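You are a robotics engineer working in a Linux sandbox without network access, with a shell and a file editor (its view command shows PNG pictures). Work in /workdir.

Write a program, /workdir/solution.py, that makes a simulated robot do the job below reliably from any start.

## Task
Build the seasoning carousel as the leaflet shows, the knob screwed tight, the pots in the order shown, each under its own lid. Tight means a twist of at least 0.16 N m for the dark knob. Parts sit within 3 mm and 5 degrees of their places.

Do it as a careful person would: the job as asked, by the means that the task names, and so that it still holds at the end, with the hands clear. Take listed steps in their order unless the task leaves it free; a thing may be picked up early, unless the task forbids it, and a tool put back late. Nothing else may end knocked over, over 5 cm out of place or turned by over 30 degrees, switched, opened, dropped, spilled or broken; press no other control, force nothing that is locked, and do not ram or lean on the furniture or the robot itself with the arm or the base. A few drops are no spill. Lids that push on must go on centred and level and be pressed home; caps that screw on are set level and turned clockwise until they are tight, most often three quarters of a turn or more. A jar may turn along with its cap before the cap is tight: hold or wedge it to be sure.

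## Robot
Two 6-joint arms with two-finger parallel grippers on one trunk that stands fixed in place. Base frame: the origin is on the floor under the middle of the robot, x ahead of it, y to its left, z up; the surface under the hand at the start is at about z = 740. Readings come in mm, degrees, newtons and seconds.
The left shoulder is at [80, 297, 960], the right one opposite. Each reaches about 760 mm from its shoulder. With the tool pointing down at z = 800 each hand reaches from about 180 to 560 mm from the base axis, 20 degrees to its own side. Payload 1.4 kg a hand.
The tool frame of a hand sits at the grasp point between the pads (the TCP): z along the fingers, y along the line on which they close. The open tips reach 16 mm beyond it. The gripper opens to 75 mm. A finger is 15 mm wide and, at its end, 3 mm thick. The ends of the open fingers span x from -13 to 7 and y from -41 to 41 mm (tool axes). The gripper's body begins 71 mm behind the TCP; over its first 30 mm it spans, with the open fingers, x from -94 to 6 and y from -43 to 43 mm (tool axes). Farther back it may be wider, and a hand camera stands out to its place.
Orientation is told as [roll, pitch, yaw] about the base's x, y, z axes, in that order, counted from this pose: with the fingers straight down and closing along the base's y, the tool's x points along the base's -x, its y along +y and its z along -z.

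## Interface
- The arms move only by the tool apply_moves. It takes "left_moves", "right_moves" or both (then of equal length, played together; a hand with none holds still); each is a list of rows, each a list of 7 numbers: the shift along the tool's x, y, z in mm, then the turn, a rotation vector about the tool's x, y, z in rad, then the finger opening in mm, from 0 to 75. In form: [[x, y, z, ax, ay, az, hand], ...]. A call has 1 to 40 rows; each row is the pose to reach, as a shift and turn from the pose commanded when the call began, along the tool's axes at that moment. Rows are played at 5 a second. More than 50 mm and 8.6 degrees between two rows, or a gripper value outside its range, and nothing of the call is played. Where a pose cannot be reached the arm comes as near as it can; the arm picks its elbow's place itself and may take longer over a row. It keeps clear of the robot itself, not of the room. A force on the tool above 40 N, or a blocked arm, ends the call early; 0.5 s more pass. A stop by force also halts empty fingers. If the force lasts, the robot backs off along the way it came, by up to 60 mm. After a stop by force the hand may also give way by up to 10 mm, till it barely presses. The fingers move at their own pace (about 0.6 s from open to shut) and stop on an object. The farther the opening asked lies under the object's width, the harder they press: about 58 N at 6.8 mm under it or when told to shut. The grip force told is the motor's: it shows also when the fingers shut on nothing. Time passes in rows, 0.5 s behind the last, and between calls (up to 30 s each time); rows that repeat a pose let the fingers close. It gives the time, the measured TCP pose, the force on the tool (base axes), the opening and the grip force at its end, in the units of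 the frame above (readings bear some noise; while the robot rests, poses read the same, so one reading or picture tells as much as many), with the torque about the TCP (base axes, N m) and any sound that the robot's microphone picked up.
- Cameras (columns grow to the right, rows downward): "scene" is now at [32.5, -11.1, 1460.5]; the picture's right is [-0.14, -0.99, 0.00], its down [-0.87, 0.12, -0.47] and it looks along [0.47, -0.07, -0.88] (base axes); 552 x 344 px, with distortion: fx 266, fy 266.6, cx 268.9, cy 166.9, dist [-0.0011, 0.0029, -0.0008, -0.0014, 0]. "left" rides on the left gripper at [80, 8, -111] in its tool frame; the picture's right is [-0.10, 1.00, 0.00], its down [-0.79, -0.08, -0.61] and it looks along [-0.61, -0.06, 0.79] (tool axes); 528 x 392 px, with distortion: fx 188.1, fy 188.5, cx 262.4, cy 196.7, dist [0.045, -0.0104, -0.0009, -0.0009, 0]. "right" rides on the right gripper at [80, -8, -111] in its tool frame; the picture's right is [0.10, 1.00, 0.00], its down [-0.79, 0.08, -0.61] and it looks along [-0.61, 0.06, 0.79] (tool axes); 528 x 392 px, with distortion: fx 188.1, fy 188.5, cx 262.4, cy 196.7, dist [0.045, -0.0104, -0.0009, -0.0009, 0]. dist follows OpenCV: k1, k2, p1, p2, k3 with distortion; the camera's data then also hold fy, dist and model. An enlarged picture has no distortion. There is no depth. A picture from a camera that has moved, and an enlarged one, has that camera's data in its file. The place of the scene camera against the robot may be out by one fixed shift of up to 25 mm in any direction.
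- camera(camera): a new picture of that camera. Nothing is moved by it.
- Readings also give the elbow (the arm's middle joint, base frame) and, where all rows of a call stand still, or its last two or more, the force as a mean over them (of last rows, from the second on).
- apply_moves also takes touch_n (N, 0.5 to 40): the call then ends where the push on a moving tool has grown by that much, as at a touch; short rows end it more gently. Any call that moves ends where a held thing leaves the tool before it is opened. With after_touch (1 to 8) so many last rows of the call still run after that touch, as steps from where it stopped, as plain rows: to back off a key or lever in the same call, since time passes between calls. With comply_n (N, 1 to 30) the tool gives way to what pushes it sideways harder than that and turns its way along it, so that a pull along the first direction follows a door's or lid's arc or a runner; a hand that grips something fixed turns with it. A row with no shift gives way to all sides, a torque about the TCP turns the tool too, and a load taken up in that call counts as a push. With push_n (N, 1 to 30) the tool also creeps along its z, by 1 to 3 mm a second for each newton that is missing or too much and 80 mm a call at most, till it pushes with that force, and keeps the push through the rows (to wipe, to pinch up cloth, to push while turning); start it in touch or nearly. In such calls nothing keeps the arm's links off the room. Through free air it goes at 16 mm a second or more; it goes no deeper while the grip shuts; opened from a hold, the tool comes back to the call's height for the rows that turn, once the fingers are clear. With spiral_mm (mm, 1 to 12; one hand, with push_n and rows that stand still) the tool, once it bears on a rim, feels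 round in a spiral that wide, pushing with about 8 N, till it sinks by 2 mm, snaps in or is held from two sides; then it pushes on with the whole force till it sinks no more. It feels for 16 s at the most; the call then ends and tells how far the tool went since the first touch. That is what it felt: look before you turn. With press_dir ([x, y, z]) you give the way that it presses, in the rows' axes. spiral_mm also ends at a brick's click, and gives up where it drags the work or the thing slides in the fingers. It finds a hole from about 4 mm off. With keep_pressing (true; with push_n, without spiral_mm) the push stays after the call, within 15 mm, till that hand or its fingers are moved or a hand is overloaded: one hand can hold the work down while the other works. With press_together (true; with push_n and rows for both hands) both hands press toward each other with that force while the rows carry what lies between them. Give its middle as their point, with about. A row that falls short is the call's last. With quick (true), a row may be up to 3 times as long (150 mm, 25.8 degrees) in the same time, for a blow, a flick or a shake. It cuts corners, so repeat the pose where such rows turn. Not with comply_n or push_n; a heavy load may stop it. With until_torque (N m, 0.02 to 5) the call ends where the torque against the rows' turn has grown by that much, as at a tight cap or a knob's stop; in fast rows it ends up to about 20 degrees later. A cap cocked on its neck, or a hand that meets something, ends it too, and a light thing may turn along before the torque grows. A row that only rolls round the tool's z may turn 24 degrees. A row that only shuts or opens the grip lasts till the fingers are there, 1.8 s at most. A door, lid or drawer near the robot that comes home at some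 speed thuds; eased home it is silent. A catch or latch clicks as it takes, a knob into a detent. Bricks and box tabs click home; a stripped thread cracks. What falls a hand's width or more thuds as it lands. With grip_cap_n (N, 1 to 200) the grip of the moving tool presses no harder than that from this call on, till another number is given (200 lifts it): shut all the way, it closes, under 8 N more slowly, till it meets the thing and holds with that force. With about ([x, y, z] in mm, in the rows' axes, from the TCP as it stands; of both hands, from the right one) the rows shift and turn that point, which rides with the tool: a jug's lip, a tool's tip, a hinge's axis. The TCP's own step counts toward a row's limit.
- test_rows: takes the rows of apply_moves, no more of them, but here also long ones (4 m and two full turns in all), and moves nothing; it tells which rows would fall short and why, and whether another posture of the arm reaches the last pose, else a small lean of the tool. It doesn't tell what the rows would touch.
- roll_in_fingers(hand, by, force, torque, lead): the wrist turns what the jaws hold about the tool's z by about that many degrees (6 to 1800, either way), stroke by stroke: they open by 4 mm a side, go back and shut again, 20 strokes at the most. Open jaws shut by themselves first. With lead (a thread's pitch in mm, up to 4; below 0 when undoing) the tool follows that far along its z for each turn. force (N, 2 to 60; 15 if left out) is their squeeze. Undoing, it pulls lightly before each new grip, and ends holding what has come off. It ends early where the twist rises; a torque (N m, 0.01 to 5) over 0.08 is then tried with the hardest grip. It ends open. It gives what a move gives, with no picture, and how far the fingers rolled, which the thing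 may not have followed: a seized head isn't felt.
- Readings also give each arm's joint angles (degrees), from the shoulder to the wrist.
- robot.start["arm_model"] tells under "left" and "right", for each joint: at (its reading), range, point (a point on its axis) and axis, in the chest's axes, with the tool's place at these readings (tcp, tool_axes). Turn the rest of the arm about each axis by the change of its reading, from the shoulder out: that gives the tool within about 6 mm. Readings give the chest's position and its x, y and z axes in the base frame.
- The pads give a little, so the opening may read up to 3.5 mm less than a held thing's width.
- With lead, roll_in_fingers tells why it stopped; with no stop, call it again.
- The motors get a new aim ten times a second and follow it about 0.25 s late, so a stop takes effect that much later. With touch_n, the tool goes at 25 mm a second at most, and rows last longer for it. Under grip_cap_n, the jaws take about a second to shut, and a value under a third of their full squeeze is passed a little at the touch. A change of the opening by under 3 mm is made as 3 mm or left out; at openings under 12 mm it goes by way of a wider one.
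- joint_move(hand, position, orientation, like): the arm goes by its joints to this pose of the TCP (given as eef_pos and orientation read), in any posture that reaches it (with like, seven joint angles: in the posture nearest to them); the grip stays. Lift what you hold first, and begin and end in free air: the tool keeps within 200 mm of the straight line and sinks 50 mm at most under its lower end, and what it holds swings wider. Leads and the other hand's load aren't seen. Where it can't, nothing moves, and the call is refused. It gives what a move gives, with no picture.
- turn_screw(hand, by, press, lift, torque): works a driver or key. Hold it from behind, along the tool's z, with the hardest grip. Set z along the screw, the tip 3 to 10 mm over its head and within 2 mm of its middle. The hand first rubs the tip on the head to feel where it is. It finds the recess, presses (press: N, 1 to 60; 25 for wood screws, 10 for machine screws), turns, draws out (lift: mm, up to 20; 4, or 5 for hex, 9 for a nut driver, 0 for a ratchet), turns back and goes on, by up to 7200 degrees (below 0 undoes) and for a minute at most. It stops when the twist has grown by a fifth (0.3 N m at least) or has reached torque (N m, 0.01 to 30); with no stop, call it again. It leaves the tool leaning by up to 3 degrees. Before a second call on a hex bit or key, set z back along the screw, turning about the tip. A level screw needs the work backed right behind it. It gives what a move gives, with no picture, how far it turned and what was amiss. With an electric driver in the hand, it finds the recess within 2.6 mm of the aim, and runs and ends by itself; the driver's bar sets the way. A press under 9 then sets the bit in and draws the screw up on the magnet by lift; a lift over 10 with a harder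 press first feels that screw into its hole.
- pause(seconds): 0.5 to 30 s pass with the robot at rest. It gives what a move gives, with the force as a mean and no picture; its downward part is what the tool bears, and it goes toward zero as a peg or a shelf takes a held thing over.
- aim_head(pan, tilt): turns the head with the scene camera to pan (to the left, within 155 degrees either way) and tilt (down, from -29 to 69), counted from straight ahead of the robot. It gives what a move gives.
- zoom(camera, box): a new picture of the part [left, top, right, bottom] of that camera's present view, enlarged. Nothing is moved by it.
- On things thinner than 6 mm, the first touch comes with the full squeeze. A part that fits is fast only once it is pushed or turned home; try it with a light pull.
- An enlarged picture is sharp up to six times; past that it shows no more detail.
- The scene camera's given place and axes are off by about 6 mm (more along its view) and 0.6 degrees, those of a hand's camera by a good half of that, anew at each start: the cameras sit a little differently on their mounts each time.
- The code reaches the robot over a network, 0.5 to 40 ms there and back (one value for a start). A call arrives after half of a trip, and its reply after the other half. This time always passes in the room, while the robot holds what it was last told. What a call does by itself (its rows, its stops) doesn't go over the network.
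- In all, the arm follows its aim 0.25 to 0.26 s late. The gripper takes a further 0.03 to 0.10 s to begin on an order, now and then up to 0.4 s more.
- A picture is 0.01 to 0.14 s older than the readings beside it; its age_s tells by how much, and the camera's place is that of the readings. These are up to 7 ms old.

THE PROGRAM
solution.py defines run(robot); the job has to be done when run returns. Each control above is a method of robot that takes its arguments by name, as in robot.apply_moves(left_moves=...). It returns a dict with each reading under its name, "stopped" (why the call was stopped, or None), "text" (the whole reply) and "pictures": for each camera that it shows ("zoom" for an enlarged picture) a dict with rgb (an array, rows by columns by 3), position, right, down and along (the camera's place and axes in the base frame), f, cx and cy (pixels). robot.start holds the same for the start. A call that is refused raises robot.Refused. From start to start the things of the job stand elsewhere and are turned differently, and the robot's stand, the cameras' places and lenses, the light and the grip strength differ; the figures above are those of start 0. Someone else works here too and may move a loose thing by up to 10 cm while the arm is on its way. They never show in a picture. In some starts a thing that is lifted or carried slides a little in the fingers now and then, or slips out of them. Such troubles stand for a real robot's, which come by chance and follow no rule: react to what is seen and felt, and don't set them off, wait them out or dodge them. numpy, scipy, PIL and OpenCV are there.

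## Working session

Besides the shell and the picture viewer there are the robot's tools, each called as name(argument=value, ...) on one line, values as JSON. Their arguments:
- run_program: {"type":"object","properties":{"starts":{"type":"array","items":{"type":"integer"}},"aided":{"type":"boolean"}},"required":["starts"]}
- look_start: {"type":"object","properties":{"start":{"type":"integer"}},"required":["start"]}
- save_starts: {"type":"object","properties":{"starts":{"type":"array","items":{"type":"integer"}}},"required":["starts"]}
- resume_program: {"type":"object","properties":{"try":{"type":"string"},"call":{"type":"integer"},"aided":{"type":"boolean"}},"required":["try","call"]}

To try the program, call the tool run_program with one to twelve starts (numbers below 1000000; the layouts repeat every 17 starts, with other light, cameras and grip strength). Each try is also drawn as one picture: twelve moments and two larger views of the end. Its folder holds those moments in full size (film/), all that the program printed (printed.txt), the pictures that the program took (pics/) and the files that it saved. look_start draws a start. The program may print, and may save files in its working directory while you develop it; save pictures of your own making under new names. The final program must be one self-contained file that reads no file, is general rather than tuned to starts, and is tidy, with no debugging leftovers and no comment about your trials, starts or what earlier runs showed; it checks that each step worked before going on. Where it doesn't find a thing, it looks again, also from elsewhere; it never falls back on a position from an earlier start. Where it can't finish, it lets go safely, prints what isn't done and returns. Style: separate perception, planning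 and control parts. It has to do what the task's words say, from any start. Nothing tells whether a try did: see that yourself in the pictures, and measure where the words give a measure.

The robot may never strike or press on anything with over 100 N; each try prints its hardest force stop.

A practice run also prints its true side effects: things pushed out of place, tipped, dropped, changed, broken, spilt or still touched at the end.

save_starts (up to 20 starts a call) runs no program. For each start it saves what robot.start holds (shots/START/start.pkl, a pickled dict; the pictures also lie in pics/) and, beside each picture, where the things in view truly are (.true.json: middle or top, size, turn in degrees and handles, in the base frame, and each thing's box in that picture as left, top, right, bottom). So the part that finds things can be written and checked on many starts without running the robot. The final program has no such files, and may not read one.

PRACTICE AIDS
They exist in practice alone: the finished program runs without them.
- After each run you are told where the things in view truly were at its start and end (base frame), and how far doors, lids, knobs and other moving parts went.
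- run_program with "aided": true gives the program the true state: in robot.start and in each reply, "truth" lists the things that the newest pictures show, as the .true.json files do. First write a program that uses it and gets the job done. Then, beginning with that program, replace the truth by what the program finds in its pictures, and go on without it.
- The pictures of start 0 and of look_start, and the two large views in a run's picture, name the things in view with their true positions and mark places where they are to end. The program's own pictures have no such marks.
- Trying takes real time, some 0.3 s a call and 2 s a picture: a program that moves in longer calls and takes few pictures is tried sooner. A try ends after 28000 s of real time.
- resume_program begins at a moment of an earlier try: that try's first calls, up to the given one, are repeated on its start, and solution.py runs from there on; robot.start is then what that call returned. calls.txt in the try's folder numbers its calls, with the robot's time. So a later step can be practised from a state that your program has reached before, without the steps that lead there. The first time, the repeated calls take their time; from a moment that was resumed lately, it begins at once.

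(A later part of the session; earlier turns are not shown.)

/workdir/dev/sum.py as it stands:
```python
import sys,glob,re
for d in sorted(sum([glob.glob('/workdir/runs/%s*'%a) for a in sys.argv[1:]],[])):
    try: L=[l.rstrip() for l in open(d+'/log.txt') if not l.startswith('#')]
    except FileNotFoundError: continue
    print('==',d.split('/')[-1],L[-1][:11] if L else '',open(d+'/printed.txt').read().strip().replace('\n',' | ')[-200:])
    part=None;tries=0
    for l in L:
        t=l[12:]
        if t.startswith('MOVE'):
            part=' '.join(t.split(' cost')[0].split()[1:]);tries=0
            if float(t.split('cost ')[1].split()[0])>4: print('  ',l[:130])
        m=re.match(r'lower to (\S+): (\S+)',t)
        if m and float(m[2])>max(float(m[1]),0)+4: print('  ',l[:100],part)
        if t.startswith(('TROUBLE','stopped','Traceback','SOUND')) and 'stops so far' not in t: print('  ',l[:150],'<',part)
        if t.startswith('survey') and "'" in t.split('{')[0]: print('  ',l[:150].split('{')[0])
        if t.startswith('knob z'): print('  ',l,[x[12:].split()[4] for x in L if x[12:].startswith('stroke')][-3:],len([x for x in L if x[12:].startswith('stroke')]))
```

run_program(starts=[170,161,162,163,164,171,176,177,182,183,184,186])

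```text
start 170: the program ran to its end; ended at 1098 s after 757 calls; force stops 0; side effects: none; picture: runs/052_start170/film.png
truly, at the start (base frame, mm): brass bush middle [649.0, 313.0, 766.0], turned 97.0 degrees; ball cage middle [687.0, 116.0, 752.0], turned -175.0 degrees; steel ball middle [270.0, 158.0, 750.0], turned -161.0 degrees; steel ball middle [584.0, 346.0, 750.0], turned 148.0 degrees; steel ball middle [468.0, 199.0, 750.0], turned 146.0 degrees; steel ball middle [268.0, 98.0, 750.0], turned 15.0 degrees; steel ball middle [355.0, 279.0, 750.0], turned -37.0 degrees; steel ball middle [706.0, 235.0, 750.0], turned -61.0 degrees; steel ball middle [369.0, 353.0, 750.0], turned 160.0 degrees; gold platter middle [690.0, -117.0, 756.0], turned -91.0 degrees; red pot middle [680.0, -305.0, 761.0], turned 14.0 degrees; red lid middle [328.0, 87.0, 754.0], turned -171.0 degrees; green pot middle [346.0, -323.0, 761.0], turned 180.0 degrees; green lid middle [296.0, -18.0, 754.0], turned -50.0 degrees; blue pot middle [414.0, -396.0, 761.0], turned 59.0 degrees; blue lid middle [378.0, -41.0, 754.0], turned -8.0 degrees
truly, at the end (base frame, mm): gold platter middle [506.0, 50.0, 788.0], turned -96.0 degrees; red pot middle [547.0, -1.0, 799.0], turned 45.0 degrees; red lid middle [548.0, -1.0, 827.0], turned 159.0 degrees; green pot middle [557.0, 92.0, 799.0], turned 163.0 degrees; green lid middle [557.0, 92.0, 827.0], turned -7.0 degrees; blue pot middle [463.0, 102.0, 799.0], turned 108.0 degrees; blue lid middle [464.0, 101.0, 827.0], turned 10.0 degrees; yellow pot middle [455.0, 9.0, 799.0], turned -82.0 degrees; yellow lid middle [455.0, 10.0, 827.0], turned -127.0 degrees; dark knob middle [505.0, 50.0, 824.0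], turned 113.0 degrees
The carousel is built.
calls 757 pics 281 cpu 182

start 161: the program ran to its end; ended at 1372 s after 926 calls; force stops 0; side effects: none; picture: runs/052_start161/film.png
truly, at the start (base frame, mm): brass bush middle [714.0, 249.0, 766.0], turned 15.0 degrees; ball cage middle [694.0, 115.0, 752.0], turned -78.0 degrees; steel ball middle [266.0, 287.0, 750.0], turned 165.0 degrees; steel ball middle [558.0, 172.0, 750.0], turned 61.0 degrees; steel ball middle [354.0, 54.0, 750.0], turned -172.0 degrees; steel ball middle [359.0, -126.0, 750.0], turned 163.0 degrees; steel ball middle [538.0, 342.0, 750.0], turned -125.0 degrees; steel ball middle [612.0, 295.0, 750.0], turned 159.0 degrees; steel ball middle [442.0, 286.0, 756.0], turned 104.0 degrees; steel ball middle [542.0, 289.0, 750.0], turned 46.0 degrees; gold platter middle [685.0, -150.0, 756.0], turned -90.0 degrees; red pot middle [529.0, -237.0, 761.0], turned -89.0 degrees; red lid middle [494.0, -312.0, 754.0], turned 96.0 degrees; green pot middle [463.0, -147.0, 761.0], turned 162.0 degrees; green lid middle [488.0, -440.0, 754.0], turned -160.0 degrees; blue pot middle [213.0, -127.0, 761.0], turned -65.0 degrees
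truly, at the end (base frame, mm): gold platter middle [506.0, 0.0, 788.0], turned -94.0 degrees; red pot middle [550.0, -50.0, 799.0], turned -62.0 degrees; red lid middle [550.0, -50.0, 827.0], turned 120.0 degrees; green pot middle [556.0, 43.0, 799.0], turned -78.0 degrees; green lid middle [557.0, 44.0, 827.0], turned -111.0 degrees; blue pot middle [463.0, 49.0, 799.0], turned 5.0 degrees; blue lid middle [464.0, 49.0, 827.0], turned 17.0 degrees; yellow pot middle [457.0, -43.0, 799.0], turned -172.0 degrees; yellow lid middle [456.0, -43.0, 827.0], turned -10.0 degrees; dark knob middle [505.0, 0.0, 824.0], turned 93.0 degrees
The carousel is built.
calls 926 pics 352 cpu 296

start 162: the program ran to its end; ended at 1212 s after 832 calls; force stops 0; side effects: none; picture: runs/052_start162/film.png
truly, at the start (base frame, mm): brass bush middle [286.0, 371.0, 766.0], turned 30.0 degrees; ball cage middle [647.0, 159.0, 752.0], turned -87.0 degrees; steel ball middle [543.0, 387.0, 750.0], turned -3.0 degrees; steel ball middle [534.0, 163.0, 750.0], turned 148.0 degrees; steel ball middle [641.0, 328.0, 750.0], turned 87.0 degrees; steel ball middle [356.0, -59.0, 750.0], turned 164.0 degrees; steel ball middle [555.0, 316.0, 750.0], turned 117.0 degrees; steel ball middle [328.0, 303.0, 750.0], turned -172.0 degrees; steel ball middle [442.0, 141.0, 750.0], turned 156.0 degrees; steel ball middle [361.0, 74.0, 750.0], turned 34.0 degrees; gold platter middle [685.0, -150.0, 756.0], turned -90.0 degrees; red pot middle [547.0, -358.0, 761.0], turned 176.0 degrees; red lid middle [299.0, -202.0, 754.0], turned 81.0 degrees; green pot middle [690.0, 26.0, 761.0], turned -63.0 degrees; green lid middle [582.0, -506.0, 754.0], turned -92.0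 degrees; blue pot middle [262.0, -304.0, 761.0], turned -70.0 degrees
truly, at the end (base frame, mm): brass bush middle [506.0, 0.0, 778.0], turned -70.0 degrees; gold platter middle [506.0, 0.0, 788.0], turned -97.0 degrees; red pot middle [547.0, -51.0, 799.0], turned -140.0 degrees; red lid middle [546.0, -50.0, 827.0], turned 33.0 degrees; green pot middle [558.0, 42.0, 799.0], turned -66.0 degrees; green lid middle [559.0, 42.0, 827.0], turned -38.0 degrees; blue pot middle [466.0, 53.0, 799.0], turned 49.0 degrees; blue lid middle [466.0, 53.0, 827.0], turned -38.0 degrees; yellow pot middle [455.0, -40.0, 799.0], turned 96.0 degrees; yellow lid middle [454.0, -40.0, 827.0], turned 122.0 degrees; dark knob middle [505.0, 0.0, 824.0], turned 78.0 degrees
The carousel is built.
calls 832 pics 300 cpu 186

start 163: the program ran to its end; ended at 1108 s after 748 calls; force stops 0; side effects: none; picture: runs/052_start163/film.png
truly, at the start (base frame, mm): brass bush middle [287.0, -85.0, 766.0], turned 151.0 degrees; ball cage middle [695.0, -52.0, 752.0], turned 169.0 degrees; steel ball middle [248.0, 90.0, 750.0], turned 36.0 degrees; steel ball middle [297.0, 176.0, 750.0], turned 101.0 degrees; steel ball middle [670.0, 131.0, 750.0], turned -8.0 degrees; steel ball middle [599.0, 211.0, 750.0], turned 158.0 degrees; steel ball middle [569.0, 38.0, 750.0], turned 135.0 degrees; steel ball middle [345.0, -132.0, 750.0], turned 161.0 degrees; steel ball middle [375.0, 226.0, 750.0], turned -57.0 degrees; steel ball middle [639.0, -185.0, 750.0], turned -152.0 degrees; gold platter middle [685.0, -350.0, 756.0], turned -90.0 degrees; red pot middle [676.0, -501.0, 761.0], turned -180.0 degrees; red lid middle [215.0, -380.0, 754.0],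 turned -119.0 degrees; green pot middle [415.0, -370.0, 761.0], turned 160.0 degrees; green lid middle [328.0, -207.0, 754.0], turned 158.0 degrees; blue pot middle [547.0, -604.0, 761.0], turned -88.0 degrees
truly, at the end (base frame, mm): ball cage middle [505.0, -200.0, 768.0], turned -174.0 degrees; steel ball middle [448.0, -206.0, 762.0], turned -17.0 degrees; steel ball middle [512.0, -258.0, 762.0], turned 64.0 degrees; steel ball middle [563.0, -194.0, 762.0], turned -46.0 degrees; steel ball middle [541.0, -154.0, 762.0], turned 124.0 degrees; steel ball middle [499.0, -143.0, 762.0], turned 116.0 degrees; steel ball middle [469.0, -245.0, 762.0], turned -101.0 degrees; gold platter middle [506.0, -200.0, 788.0], turned -88.0 degrees; red pot middle [555.0, -244.0, 799.0], turned -118.0 degrees; red lid middle [555.0, -244.0, 827.0], turned -97.0 degrees; green pot middle [551.0, -151.0, 799.0], turned -170.0 degrees; green lid middle [551.0, -150.0, 827.0], turned 129.0 degrees; blue pot middle [458.0, -155.0, 799.0], turned -36.0 degrees; blue lid middle [458.0, -155.0, 827.0], turned 165.0 degrees; yellow pot middle [461.0, -247.0, 799.0], turned -116.0 degrees; yellow lid middle [461.0, -247.0, 827.0], turned 95.0 degrees
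The carousel is built.
calls 748 pics 270 cpu 173

start 164: the program ran to its end; ended at 1091 s after 734 calls; force stops 0; side effects: none; picture: runs/052_start164/film.png
truly, at the start (base frame, mm): brass bush middle [729.0, 12.0, 766.0], turned 60.0 degrees; ball cage middle [690.0, 148.0, 752.0], turned 100.0 degrees; steel ball middle [573.0, 115.0, 750.0], turned 82.0 degrees; steel ball middle [484.0, 148.0, 750.0], turned -96.0 degrees; steel ball middle [295.0, 254.0, 750.0], turned 92.0 degrees; steel ball middle [642.0, 290.0, 750.0], turned -72.0 degrees; steel ball middle [328.0, 57.0, 750.0], turned 105.0 degrees; steel ball middle [586.0, 441.0, 750.0], turned -150.0 degrees; steel ball middle [538.0, 444.0, 750.0], turned 62.0 degrees; steel ball middle [345.0, 177.0, 750.0], turned -78.0 degrees; gold platter middle [685.0, -150.0, 756.0], turned -90.0 degrees; red pot middle [512.0, -348.0, 761.0], turned -149.0 degrees; red lid middle [420.0, -392.0, 754.0], turned -7.0 degrees; green pot middle [295.0, -65.0, 761.0], turned -59.0 degrees; green lid middle [516.0, -135.0, 754.0], turned 149.0 degrees; blue pot middle [685.0, -335.0, 761.0], turned 59.0 degrees
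truly, at the end (base frame, mm): gold platter middle [505.0, 0.0, 788.0], turned -87.0 degrees; red pot middle [555.0, -44.0, 799.0], turned -105.0 degrees; red lid middle [555.0, -44.0, 827.0], turned 33.0 degrees; green pot middle [549.0, 49.0, 799.0], turned -38.0 degrees; green lid middle [549.0, 49.0, 827.0], turned 171.0 degrees; blue pot middle [455.0, 44.0, 799.0], turned 100.0 degrees; blue lid middle [455.0, 44.0, 827.0], turned -75.0 degrees; yellow pot middle [461.0, -49.0, 799.0], turned -92.0 degrees; yellow lid middle [462.0, -49.0, 827.0], turned -1.0 degrees; dark knob middle [505.0, 0.0, 824.0], turned 148.0 degrees
The carousel is built.
calls 734 pics 262 cpu 164

start 171: the program ran to its end; ended at 1249 s after 832 calls; force stops 0; side effects: none; picture: runs/052_start171/film.png
truly, at the start (base frame, mm): brass bush middle [489.0, 136.0, 766.0], turned 113.0 degrees; ball cage middle [674.0, 194.0, 752.0], turned -92.0 degrees; steel ball middle [373.0, 156.0, 750.0], turned -81.0 degrees; steel ball middle [343.0, 293.0, 750.0], turned -86.0 degrees; steel ball middle [424.0, 152.0, 750.0], turned -87.0 degrees; steel ball middle [341.0, 96.0, 750.0], turned -18.0 degrees; steel ball middle [750.0, 347.0, 750.0], turned 50.0 degrees; steel ball middle [419.0, 112.0, 750.0], turned 52.0 degrees; steel ball middle [374.0, 35.0, 750.0], turned 83.0 degrees; steel ball middle [488.0, 469.0, 750.0], turned 171.0 degrees; gold platter middle [685.0, -150.0, 756.0], turned -90.0 degrees; red pot middle [311.0, -58.0, 761.0], turned -131.0 degrees; red lid middle [697.0, 29.0, 754.0], turned -44.0 degrees; green pot middle [421.0, -132.0, 761.0], turned -13.0 degrees; green lid middle [518.0, -315.0, 754.0], turned 170.0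 degrees; blue pot middle [450.0, -266.0, 761.0], turned -4.0 degrees
truly, at the end (base frame, mm): gold platter middle [506.0, 0.0, 788.0], turned -99.0 degrees; red pot middle [545.0, -54.0, 799.0], turned -149.0 degrees; red lid middle [545.0, -55.0, 827.0], turned -28.0 degrees; green pot middle [560.0, 39.0, 799.0], turned -14.0 degrees; green lid middle [561.0, 39.0, 827.0], turned -166.0 degrees; blue pot middle [467.0, 54.0, 799.0], turned 28.0 degrees; blue lid middle [467.0, 55.0, 827.0], turned -100.0 degrees; yellow pot middle [453.0, -38.0, 799.0], turned 25.0 degrees; yellow lid middle [453.0, -39.0, 827.0], turned 34.0 degrees; dark knob middle [505.0, 0.0, 824.0], turned -106.0 degrees
The carousel is built.
calls 832 pics 307 cpu 195

start 176: the program ran to its end; ended at 1065 s after 714 calls; force stops 0; side effects: none; picture: runs/052_start176/film.png
truly, at the start (base frame, mm): brass bush middle [346.0, -181.0, 766.0], turned 19.0 degrees; ball cage middle [674.0, -15.0, 752.0], turned -96.0 degrees; steel ball middle [733.0, 113.0, 750.0], turned 116.0 degrees; steel ball middle [450.0, -79.0, 750.0], turned 95.0 degrees; steel ball middle [559.0, 111.0, 750.0], turned -56.0 degrees; steel ball middle [313.0, 34.0, 750.0], turned 12.0 degrees; steel ball middle [561.0, 36.0, 750.0], turned 28.0 degrees; steel ball middle [519.0, 215.0, 750.0], turned 62.0 degrees; steel ball middle [570.0, 159.0, 750.0], turned 9.0 degrees; steel ball middle [534.0, -49.0, 750.0], turned -152.0 degrees; gold platter middle [687.0, -335.0, 756.0], turned -90.0 degrees; red pot middle [244.0, -589.0, 761.0], turned -101.0 degrees; red lid middle [484.0, -660.0, 754.0], turned 2.0 degrees; green pot middle [307.0, -105.0, 761.0], turned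 6.0 degrees; green lid middle [352.0, -279.0, 754.0], turned 37.0 degrees; blue pot middle [273.0, -469.0, 761.0], turned -163.0 degrees
truly, at the end (base frame, mm): ball cage middle [505.0, -200.0, 768.0], turned -114.0 degrees; steel ball middle [559.0, -180.0, 762.0], turned 92.0 degrees; steel ball middle [485.0, -146.0, 762.0], turned 89.0 degrees; steel ball middle [451.0, -221.0, 762.0], turned -30.0 degrees; steel ball middle [452.0, -176.0, 762.0], turned 17.0 degrees; steel ball middle [481.0, -253.0, 762.0], turned -176.0 degrees; gold platter middle [506.0, -200.0, 788.0], turned -89.0 degrees; red pot middle [554.0, -246.0, 799.0], turned -52.0 degrees; red lid middle [553.0, -246.0, 827.0], turned 41.0 degrees; green pot middle [552.0, -152.0, 799.0], turned -33.0 degrees; green lid middle [552.0, -152.0, 827.0], turned 29.0 degrees; blue pot middle [459.0, -154.0, 799.0], turned -63.0 degrees; blue lid middle [460.0, -154.0, 827.0], turned -161.0 degrees; yellow pot middle [460.0, -247.0, 799.0], turned 114.0 degrees; yellow lid middle [461.0, -246.0, 827.0], turned -127.0 degrees; dark knob middle [505.0, -200.0, 824.0], turned 54.0 degrees
The carousel is built.
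calls 714 pics 260 cpu 168

start 177: the program ran to its end; ended at 1130 s after 778 calls; force stops 0; side effects: none; picture: runs/052_start177/film.png
truly, at the start (base frame, mm): brass bush middle [272.0, -105.0, 766.0], turned 92.0 degrees; ball cage middle [699.0, 86.0, 752.0], turned 174.0 degrees; steel ball middle [610.0, 205.0, 750.0], turned -132.0 degrees; steel ball middle [481.0, 216.0, 750.0], turned -163.0 degrees; steel ball middle [646.0, -255.0, 750.0], turned -178.0 degrees; steel ball middle [305.0, 173.0, 750.0], turned 164.0 degrees; steel ball middle [303.0, 32.0, 750.0], turned 149.0 degrees; steel ball middle [403.0, -65.0, 750.0], turned 153.0 degrees; steel ball middle [353.0, 235.0, 750.0], turned 60.0 degrees; steel ball middle [332.0, 81.0, 750.0], turned -8.0 degrees; gold platter middle [639.0, -432.0, 756.0], turned 172.0 degrees; red pot middle [550.0, -615.0, 761.0], turned 52.0 degrees; red lid middle [638.0, -58.0, 754.0], turned -36.0 degrees; green pot middle [319.0, -169.0, 761.0], turned 36.0 degrees; green lid middle [733.0, -142.0, 754.0], turned -71.0 degrees; blue pot middle [382.0, -338.0, 761.0], turned -54.0 degrees
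truly, at the end (base frame, mm): ball cage middle [506.0, -200.0, 768.0], turned 157.0 degrees; steel ball middle [559.0, -177.0, 762.0], turned 118.0 degrees; steel ball middle [452.0, -178.0, 762.0], turned 163.0 degrees; steel ball middle [452.0, -223.0, 762.0], turned 107.0 degrees; gold platter middle [505.0, -200.0, 788.0], turned 179.0 degrees; red pot middle [552.0, -248.0, 799.0], turned 76.0 degrees; red lid middle [552.0, -248.0, 827.0], turned -56.0 degrees; green pot middle [554.0, -154.0, 799.0], turned 15.0 degrees; green lid middle [554.0, -154.0, 827.0], turned -90.0 degrees; blue pot middle [460.0, -153.0, 799.0], turned -13.0 degrees; blue lid middle [461.0, -153.0, 827.0], turned 69.0 degrees; yellow pot middle [459.0, -245.0, 799.0], turned -119.0 degrees; yellow lid middle [459.0, -245.0, 827.0], turned 23.0 degrees; dark knob middle [505.0, -200.0, 824.0], turned 73.0 degrees
The carousel is built.
calls 778 pics 289 cpu 180

start 182: the program ran to its end; ended at 1129 s after 757 calls; force stops 0; side effects: none; picture: runs/052_start182/film.png
truly, at the start (base frame, mm): brass bush middle [478.0, 130.0, 766.0], turned -51.0 degrees; ball cage middle [700.0, 163.0, 752.0], turned -77.0 degrees; steel ball middle [461.0, 453.0, 750.0], turned -35.0 degrees; steel ball middle [542.0, 313.0, 750.0], turned -151.0 degrees; steel ball middle [547.0, 153.0, 750.0], turned 105.0 degrees; steel ball middle [419.0, -132.0, 750.0], turned -17.0 degrees; steel ball middle [632.0, 282.0, 750.0], turned 159.0 degrees; steel ball middle [553.0, 471.0, 750.0], turned -49.0 degrees; steel ball middle [373.0, 143.0, 750.0], turned 11.0 degrees; steel ball middle [584.0, 286.0, 750.0], turned -90.0 degrees; gold platter middle [688.0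, -144.0, 756.0], turned -90.0 degrees; red pot middle [396.0, -287.0, 761.0], turned 170.0 degrees; red lid middle [689.0, -395.0, 754.0], turned 61.0 degrees; green pot middle [300.0, -33.0, 761.0], turned 64.0 degrees; green lid middle [254.0, -341.0, 754.0], turned 14.0 degrees; blue pot middle [293.0, -199.0, 761.0], turned -86.0 degrees
truly, at the end (base frame, mm): gold platter middle [505.0, 0.0, 788.0], turned -89.0 degrees; red pot middle [553.0, -46.0, 799.0], turned -157.0 degrees; red lid middle [552.0, -46.0, 827.0], turned 110.0 degrees; green pot middle [551.0, 48.0, 799.0], turned 90.0 degrees; green lid middle [551.0, 47.0, 827.0], turned 81.0 degrees; blue pot middle [457.0, 46.0, 799.0], turned -110.0 degrees; blue lid middle [457.0, 47.0, 827.0], turned -36.0 degrees; yellow pot middle [460.0, -47.0, 799.0], turned -165.0 degrees; yellow lid middle [460.0, -46.0, 827.0], turned -64.0 degrees; dark knob middle [505.0, 0.0, 824.0], turned 74.0 degrees
The carousel is built.
calls 757 pics 279 cpu 187

start 183: the program ran to its end; ended at 1091 s after 717 calls; force stops 0; side effects: none; picture: runs/052_start183/film.png
truly, at the start (base frame, mm): brass bush middle [580.0, 450.0, 766.0], turned 106.0 degrees; ball cage middle [668.0, 251.0, 752.0], turned -86.0 degrees; steel ball middle [532.0, 337.0, 750.0], turned 36.0 degrees; steel ball middle [339.0, 192.0, 750.0], turned 109.0 degrees; steel ball middle [300.0, 597.0, 750.0], turned -14.0 degrees; steel ball middle [420.0, 353.0, 750.0], turned -39.0 degrees; steel ball middle [495.0, 293.0, 750.0], turned -158.0 degrees; steel ball middle [359.0, 456.0, 750.0], turned 37.0 degrees; gold platter middle [668.0, -5.0, 756.0], turned 89.0 degrees; red pot middle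 [511.0, -293.0, 761.0], turned 140.0 degrees; red lid middle [364.0, 83.0, 754.0], turned -40.0 degrees; green pot middle [480.0, -171.0, 761.0], turned -105.0 degrees; green lid middle [564.0, -192.0, 754.0], turned -156.0 degrees; blue pot middle [399.0, -97.0, 761.0], turned 76.0 degrees; blue lid middle [350.0, -2.0, 754.0], turned 160.0 degrees; yellow pot middle [652.0, -183.0, 761.0], turned -9.0 degrees
truly, at the end (base frame, mm): gold platter middle [505.0, 200.0, 788.0], turned 91.0 degrees; red pot middle [553.0, 154.0, 799.0], turned -180.0 degrees; red lid middle [553.0, 153.0, 827.0], turned -23.0 degrees; green pot middle [551.0, 247.0, 799.0], turned -23.0 degrees; green lid middle [551.0, 247.0, 827.0], turned -108.0 degrees; blue pot middle [458.0, 245.0, 799.0], turned 127.0 degrees; blue lid middle [459.0, 246.0, 827.0], turned -161.0 degrees; yellow pot middle [460.0, 152.0, 799.0], turned 31.0 degrees; yellow lid middle [460.0, 153.0, 827.0], turned 63.0 degrees; dark knob middle [505.0, 200.0, 824.0], turned -151.0 degrees; ball rack middle [465.0, 485.0, 745.0], turned -90.0 degrees
The carousel is built.
calls 717 pics 256 cpu 176

start 184: the program ran to its end; ended at 1049 s after 697 calls; force stops 0; side effects: none; picture: runs/052_start184/film.png
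truly, at the start (base frame, mm): brass bush middle [689.0, -75.0, 766.0], turned -156.0 degrees; ball cage middle [709.0, 55.0, 752.0], turned 172.0 degrees; steel ball middle [408.0, 42.0, 750.0], turned -104.0 degrees; steel ball middle [347.0, -41.0, 750.0], turned 172.0 degrees; steel ball middle [336.0, -152.0, 750.0], turned 45.0 degrees; steel ball middle [368.0, 170.0, 750.0], turned -51.0 degrees; steel ball middle [604.0, 239.0, 750.0], turned 151.0 degrees; steel ball middle [576.0, 38.0, 750.0], turned 131.0 degrees; steel ball middle [481.0, 371.0, 750.0], turned 37.0 degrees; steel ball middle [558.0, 117.0, 750.0], turned 5.0 degrees; gold platter middle [685.0, -250.0, 756.0], turned -90.0 degrees; red pot middle [289.0, -224.0, 761.0], turned -83.0 degrees; red lid middle [512.0, -230.0, 754.0], turned -165.0 degrees; green pot middle [459.0, -429.0, 761.0], turned -31.0 degrees; green lid middle [385.0, -550.0, 754.0], turned -16.0 degrees; blue pot middle [260.0, -342.0, 761.0], turned -31.0 degrees
truly, at the end (base frame, mm): brass bush middle [505.0, -100.0, 778.0], turned -154.0 degrees; ball cage middle [504.0, -101.0, 768.0], turned 171.0 degrees; steel ball middle [470.0, -54.0, 762.0], turned -130.0 degrees; steel ball middle [457.0, -135.0, 762.0], turned 159.0 degrees; steel ball middle [447.0, -92.0, 762.0], turned -46.0 degrees; steel ball middle [562.0, -109.0, 762.0], turned 75.0 degrees; steel ball middle [539.0, -147.0, 762.0], turned 159.0 degrees; steel ball middle [513.0, -43.0, 762.0], turned -13.0 degrees; steel ball middle [551.0, -66.0, 762.0], turned -29.0 degrees; gold platter middle [505.0, -100.0, 788.0], turned -92.0 degrees; red pot middle [551.0, -149.0, 799.0], turned -147.0 degrees; red lid middle [551.0, -150.0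, 827.0], turned 143.0 degrees; green pot middle [554.0, -55.0, 799.0], turned 5.0 degrees; green lid middle [555.0, -55.0, 827.0], turned 44.0 degrees; blue pot middle [461.0, -52.0, 799.0], turned 101.0 degrees; blue lid middle [462.0, -51.0, 827.0], turned -45.0 degrees
The carousel is built.
calls 697 pics 252 cpu 163

start 186: the program ran to its end; ended at 1094 s after 760 calls; force stops 0; side effects: none; picture: runs/052_start186/film.png
truly, at the start (base frame, mm): brass bush middle [276.0, 605.0, 766.0], turned -66.0 degrees; ball cage middle [705.0, 424.0, 752.0], turned 96.0 degrees; steel ball middle [332.0, 281.0, 750.0], turned 57.0 degrees; steel ball middle [558.0, 407.0, 750.0], turned -16.0 degrees; steel ball middle [358.0, 339.0, 750.0], turned 70.0 degrees; steel ball middle [486.0, 347.0, 750.0], turned 14.0 degrees; steel ball middle [337.0, 131.0, 750.0], turned 154.0 degrees; steel ball middle [778.0, 243.0, 750.0], turned -45.0 degrees; steel ball middle [386.0, 158.0, 750.0], turned 179.0 degrees; gold platter middle [691.0, 67.0, 756.0], turned -91.0 degrees; red pot middle [322.0, -153.0, 761.0], turned -121.0 degrees; red lid middle [635.0, -97.0, 754.0], turned 32.0 degrees; green pot middle [389.0, 22.0, 761.0], turned -4.0 degrees; green lid middle [672.0, 231.0, 754.0], turned -165.0 degrees; blue pot middle [519.0, -188.0, 761.0], turned 94.0 degrees; blue lid middle [481.0, 44.0, 754.0], turned 1.0 degrees
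truly, at the end (base frame, mm): gold platter middle [506.0, 200.0, 788.0], turned -96.0 degrees; red pot middle [548.0, 148.0, 799.0], turned -83.0 degrees; red lid middle [547.0, 148.0, 827.0], turned 55.0 degrees; green pot middle [558.0, 242.0, 799.0], turned 24.0 degrees; green lid middle [559.0, 242.0, 827.0], turned -143.0 degrees; blue pot middle [465.0, 251.0, 799.0], turned 126.0 degrees; blue lid middle [466.0, 251.0, 827.0], turned 21.0 degrees; yellow pot middle [455.0, 159.0, 799.0], turned -36.0 degrees; yellow lid middle [455.0, 160.0, 827.0], turned 155.0 degrees; dark knob middle [505.0, 200.0, 824.0], turned -91.0 degrees; ball rack middle [465.0, 485.0, 745.0], turned -90.0 degrees
The carousel is built.
calls 760 pics 289 cpu 181
```

```bash
cd /workdir && python dev/sum.py 052 2>&1 | cut -c1-220 | head -150
```

```text
== 052_start161  926 1371.7 The carousel is built. | calls 926 pics 352 cpu 296
     77  126.5 lower to 48.0: 63.0 [ 4.36 -3.64] [-2.7, 2.6, 5.6] bush left
    210  322.0 TROUBLE the tray isn't where it was < ball 2 left
    508  801.6 knob z 0.1 2 ['0.43', '0.61', '0.52'] 22
    520  824.3 stopped stopped in row 6 (left hand): the held thing left the tool; the commanded pose is now the measured one time_s: 824.3 < green pot left
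    521  825.0 TROUBLE the left arm was stopped (stopped in row 6 (left hand): the held thing left the tool; the commanded pose is now the measured one) < green pot left
    535  836.6 survey, lost ['green pot'] missing []
    535  836.6 MOVE green pot right cost 6.2 20/9 -30/9 [ 583.39 -194.39  762.4 ] -> [ 420.59 -190.5   762.4 ]
    589  944.3 survey, lost ['green pot'] missing []
    589  944.3 MOVE green pot left cost 7.9 30/-39 -90/51 [304.57  62.04 782.  ] -> [357.4 111.  762.4]
    641 1044.6 survey, lost ['green pot'] missing []
    869 1316.2 lower to -2.0: 5.8 [3.28 2.3 ] [4.8, 4.8, 0.2] blue lid right
== 052_start162  832 1211.3 The carousel is built. | calls 832 pics 300 cpu 186
     83  136.9 TROUBLE the cage isn't where it was < cage left
     94  142.6 survey, lost ['cage'] missing []
    117  177.7 lower to 23.0: 41.8 [ 2.65 -2.21] [-6.4, 4.7, 11.3] cage left
    308  450.7 stopped stopped in row 7 (right hand): the held thing left the tool; the commanded pose is now the measured one time_s: 450.7 < platter right
    309  451.5 TROUBLE the right arm was stopped (stopped in row 7 (right hand): the held thing left the tool; the commanded pose is now the measured one < platter right
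    323  461.8 survey, lost ['platter'] missing []
    567  900.1 knob z -0.6 2 ['0.39', '0.60', '0.69'] 25
    769 1141.1 lower to -2.0: 5.6 [3.2 4.5] [8.1, 6.7, 0.2] blue lid right
== 052_start163  748 1108.0 The carousel is built. | calls 748 pics 270 cpu 173
     67  119.7 lower to 12.0: 16.1 [-0.83  1.37] [-2.3, 0.1, 2.0] bush right
    485  806.6 knob z -0.2 2 ['0.28', '0.40', '0.47'] 20
== 052_start164  734 1091.2 The carousel is built. | calls 734 pics 262 cpu 164
     38   85.7 MOVE bush left cost 4.1 -30/66 -40/66 [719.45  10.95 740.  ] -> [495.34   0.63 752.  ]
     61  123.1 lower to 48.0: 52.4 [ 1.95 -0.25] [-3.0, 1.7, 4.5] bush left
    331  483.7 lower to -2.0: 4.8 [ 1.05 -1.8 ] [2.6, -0.5, 4.2] knob left
    492  803.1 knob z -0.6 2 ['0.26', '0.45', '0.43'] 22
== 052_start170  757 1098.0 The carousel is built. | calls 757 pics 281 cpu 182
    332  461.8 TROUBLE the knob isn't where it was < knob left
    343  466.0 survey, lost ['knob'] missing []
    506  788.4 knob z 0.1 2 ['0.44', '0.47', '0.41'] 20
    581  881.5 lower to -2.0: 6.1 [5.1  4.48] [0.0, 0.6, 3.2] blue pot right
== 052_start171  832 1249.1 The carousel is built. | calls 832 pics 307 cpu 195
     87  142.0 stopped stopped in row 7 (left hand): the held thing left the tool; the commanded pose is now the measured one time_s: 142.0 < cage left
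     88  142.8 TROUBLE the left arm was stopped (stopped in row 7 (left hand): the held thing left the tool; the commanded pose is now the measured one) < cage left
    102  151.2 survey, lost ['cage'] missing []
    509  845.6 knob z -0.1 2 ['0.34', '0.38', '0.39'] 23
    512  850.1 TROUBLE the blue lid isn't where it was < green pot left
    523  856.9 survey, lost ['blue lid'] missing []
    769 1179.7 lower to -2.0: 4.7 [2.27 2.91] [5.5, 4.6, 0.8] blue lid right
== 052_start176  714 1064.6 The carousel is built. | calls 714 pics 260 cpu 168
     80  122.2 MOVE cage right cost 5.5 30/51 10/51 [681.58 -15.35 740.  ] -> [ 511.85 -199.58  756.95]
    239  370.9 MOVE ball 2 left cost 10.3 -52/43 -50/15 [741.07 112.36 740.  ] -> [360. -30. 740.]
    477  799.2 knob z -0.0 2 ['0.39', '0.46', '0.39'] 18
== 052_start177  778 1130.0 The carousel is built. | calls 778 pics 289 cpu 180
     64  116.4 lower to 12.0: 22.2 [-1.25  0.67] [-0.2, -0.8, 4.4] bush right
     80  124.8 MOVE cage left cost 8.6 -20/54 -50/54 [706.87  80.7  740.  ] -> [ 513.45 -205.59  757.35]
     83  136.2 TROUBLE the cage lies farther out than it seemed < cage left
     94  143.2 MOVE cage left cost 11.6 -20/57 -40/57 [706.86  80.67 740.  ] -> [ 513.41 -205.59  757.38]
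    120  186.5 lower to 41.0: 46.2 [ 2.03 -1.88] [-9.0, 10.4, 2.4] cage left
    518  842.4 knob z -0.0 2 ['0.23', '0.42', '0.39'] 18
== 052_start182  757 1128.7 The carousel is built. | calls 757 pics 279 cpu 187
    256  377.4 MOVE knob right cost 5.1 40/54 60/54 [695.26   6.68 740.  ] -> [334.5  60.  740. ]
    487  798.0 knob z -0.4 2 ['0.38', '0.44', '0.55'] 22
    638  992.0 TROUBLE the red lid isn't where it was < red lid right
    649  997.3 survey, lost ['red lid'] missing []
    673 1037.6 lower to -2.0: 6.6 [5.85 3.76] [9.8, 5.4, -1.0] red lid right
== 052_start183  717 1090.8 The carousel is built. | calls 717 pics 256 cpu 176
    234  349.6 MOVE ball 8 left cost 4.1 100/0 -10/21 [497.74 286.1  740.  ] -> [564.51 183.85 751.84]
    444  743.0 knob z 0.1 2 ['0.47', '0.44', '0.50'] 18
== 052_start184  697 1048.7 The carousel is built. | calls 697 pics 252 cpu 163
     63  114.9 lower to 48.0: 52.4 [1.82 0.77] [2.5, 1.0, 1.6] bush right
    451  761.2 knob z 0.2 2 ['0.36', '0.43', '0.52'] 19
== 052_start186  760 1093.7 The carousel is built. | calls 760 pics 289 cpu 181
     16    9.2 survey, missing ['ball 8'] 
     76  120.4 survey, lost ['ball 8'] missing ['ball 8']
    120  168.9 survey, lost ['ball 8'] missing ['ball 8']
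    268  382.4 survey, lost ['ball 8'] missing ['ball 8']
    272  394.1 MOVE ball 8 left cost 6.9 -32/43 -20/18 [771.69 234.79 740.  ] -> [471.36 241.62 751.32]
    497  794.7 knob z 0.2 2 ['inf', '0.40', '0.47'] 18
    586  896.5 TROUBLE the blue pot isn't where it was < blue pot left
    597  903.5 survey, lost ['blue pot'] missing []
```

```bash
cd /workdir && ls && wc -l src/*.py && cat build.py
```

```text
build.py
dev
pics
plot.py
reach.py
runs
sheet.py
shots
solution.py
src
src_bak_1600
src_bak_1700
src_bak_1830
src_bak_2000
src_bak_2200
src_bak_2400
src_v1
start0
   396 src/a_geometry.py
   257 src/b_fit.py
   401 src/c_find.py
   236 src/d_model.py
   376 src/e_plan.py
   289 src/f_control.py
   516 src/g_job.py
  2471 total
"""build.py [final] [stop=EXPR] [from=runs/X/c_NNNN.bin] [extra=file]"""
import sys,glob,base64
src=''.join(open(f).read() for f in sorted(glob.glob('/workdir/src/*.py')))
a=dict((x.split('=',1)+[1])[:2] for x in sys.argv[1:])
if 'final' in a: src=''.join(l for l in src.splitlines(True) if not l.rstrip().endswith('# dbg'))
else:
    src+=open('/workdir/dev/hooks.py').read()
    if 'stop' in a: src+='DEV.stop=lambda job: %s\n'%a['stop']
    if 'from' in a: src+='DEV.saved=%r\n'%base64.b64encode(open(a['from'],'rb').read())
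    if 'extra' in a: src+=open(a['extra']).read()
compile(src,'solution.py','exec');open('/workdir/solution.py','w').write(src);print(len(src.splitlines()),'lines')
```

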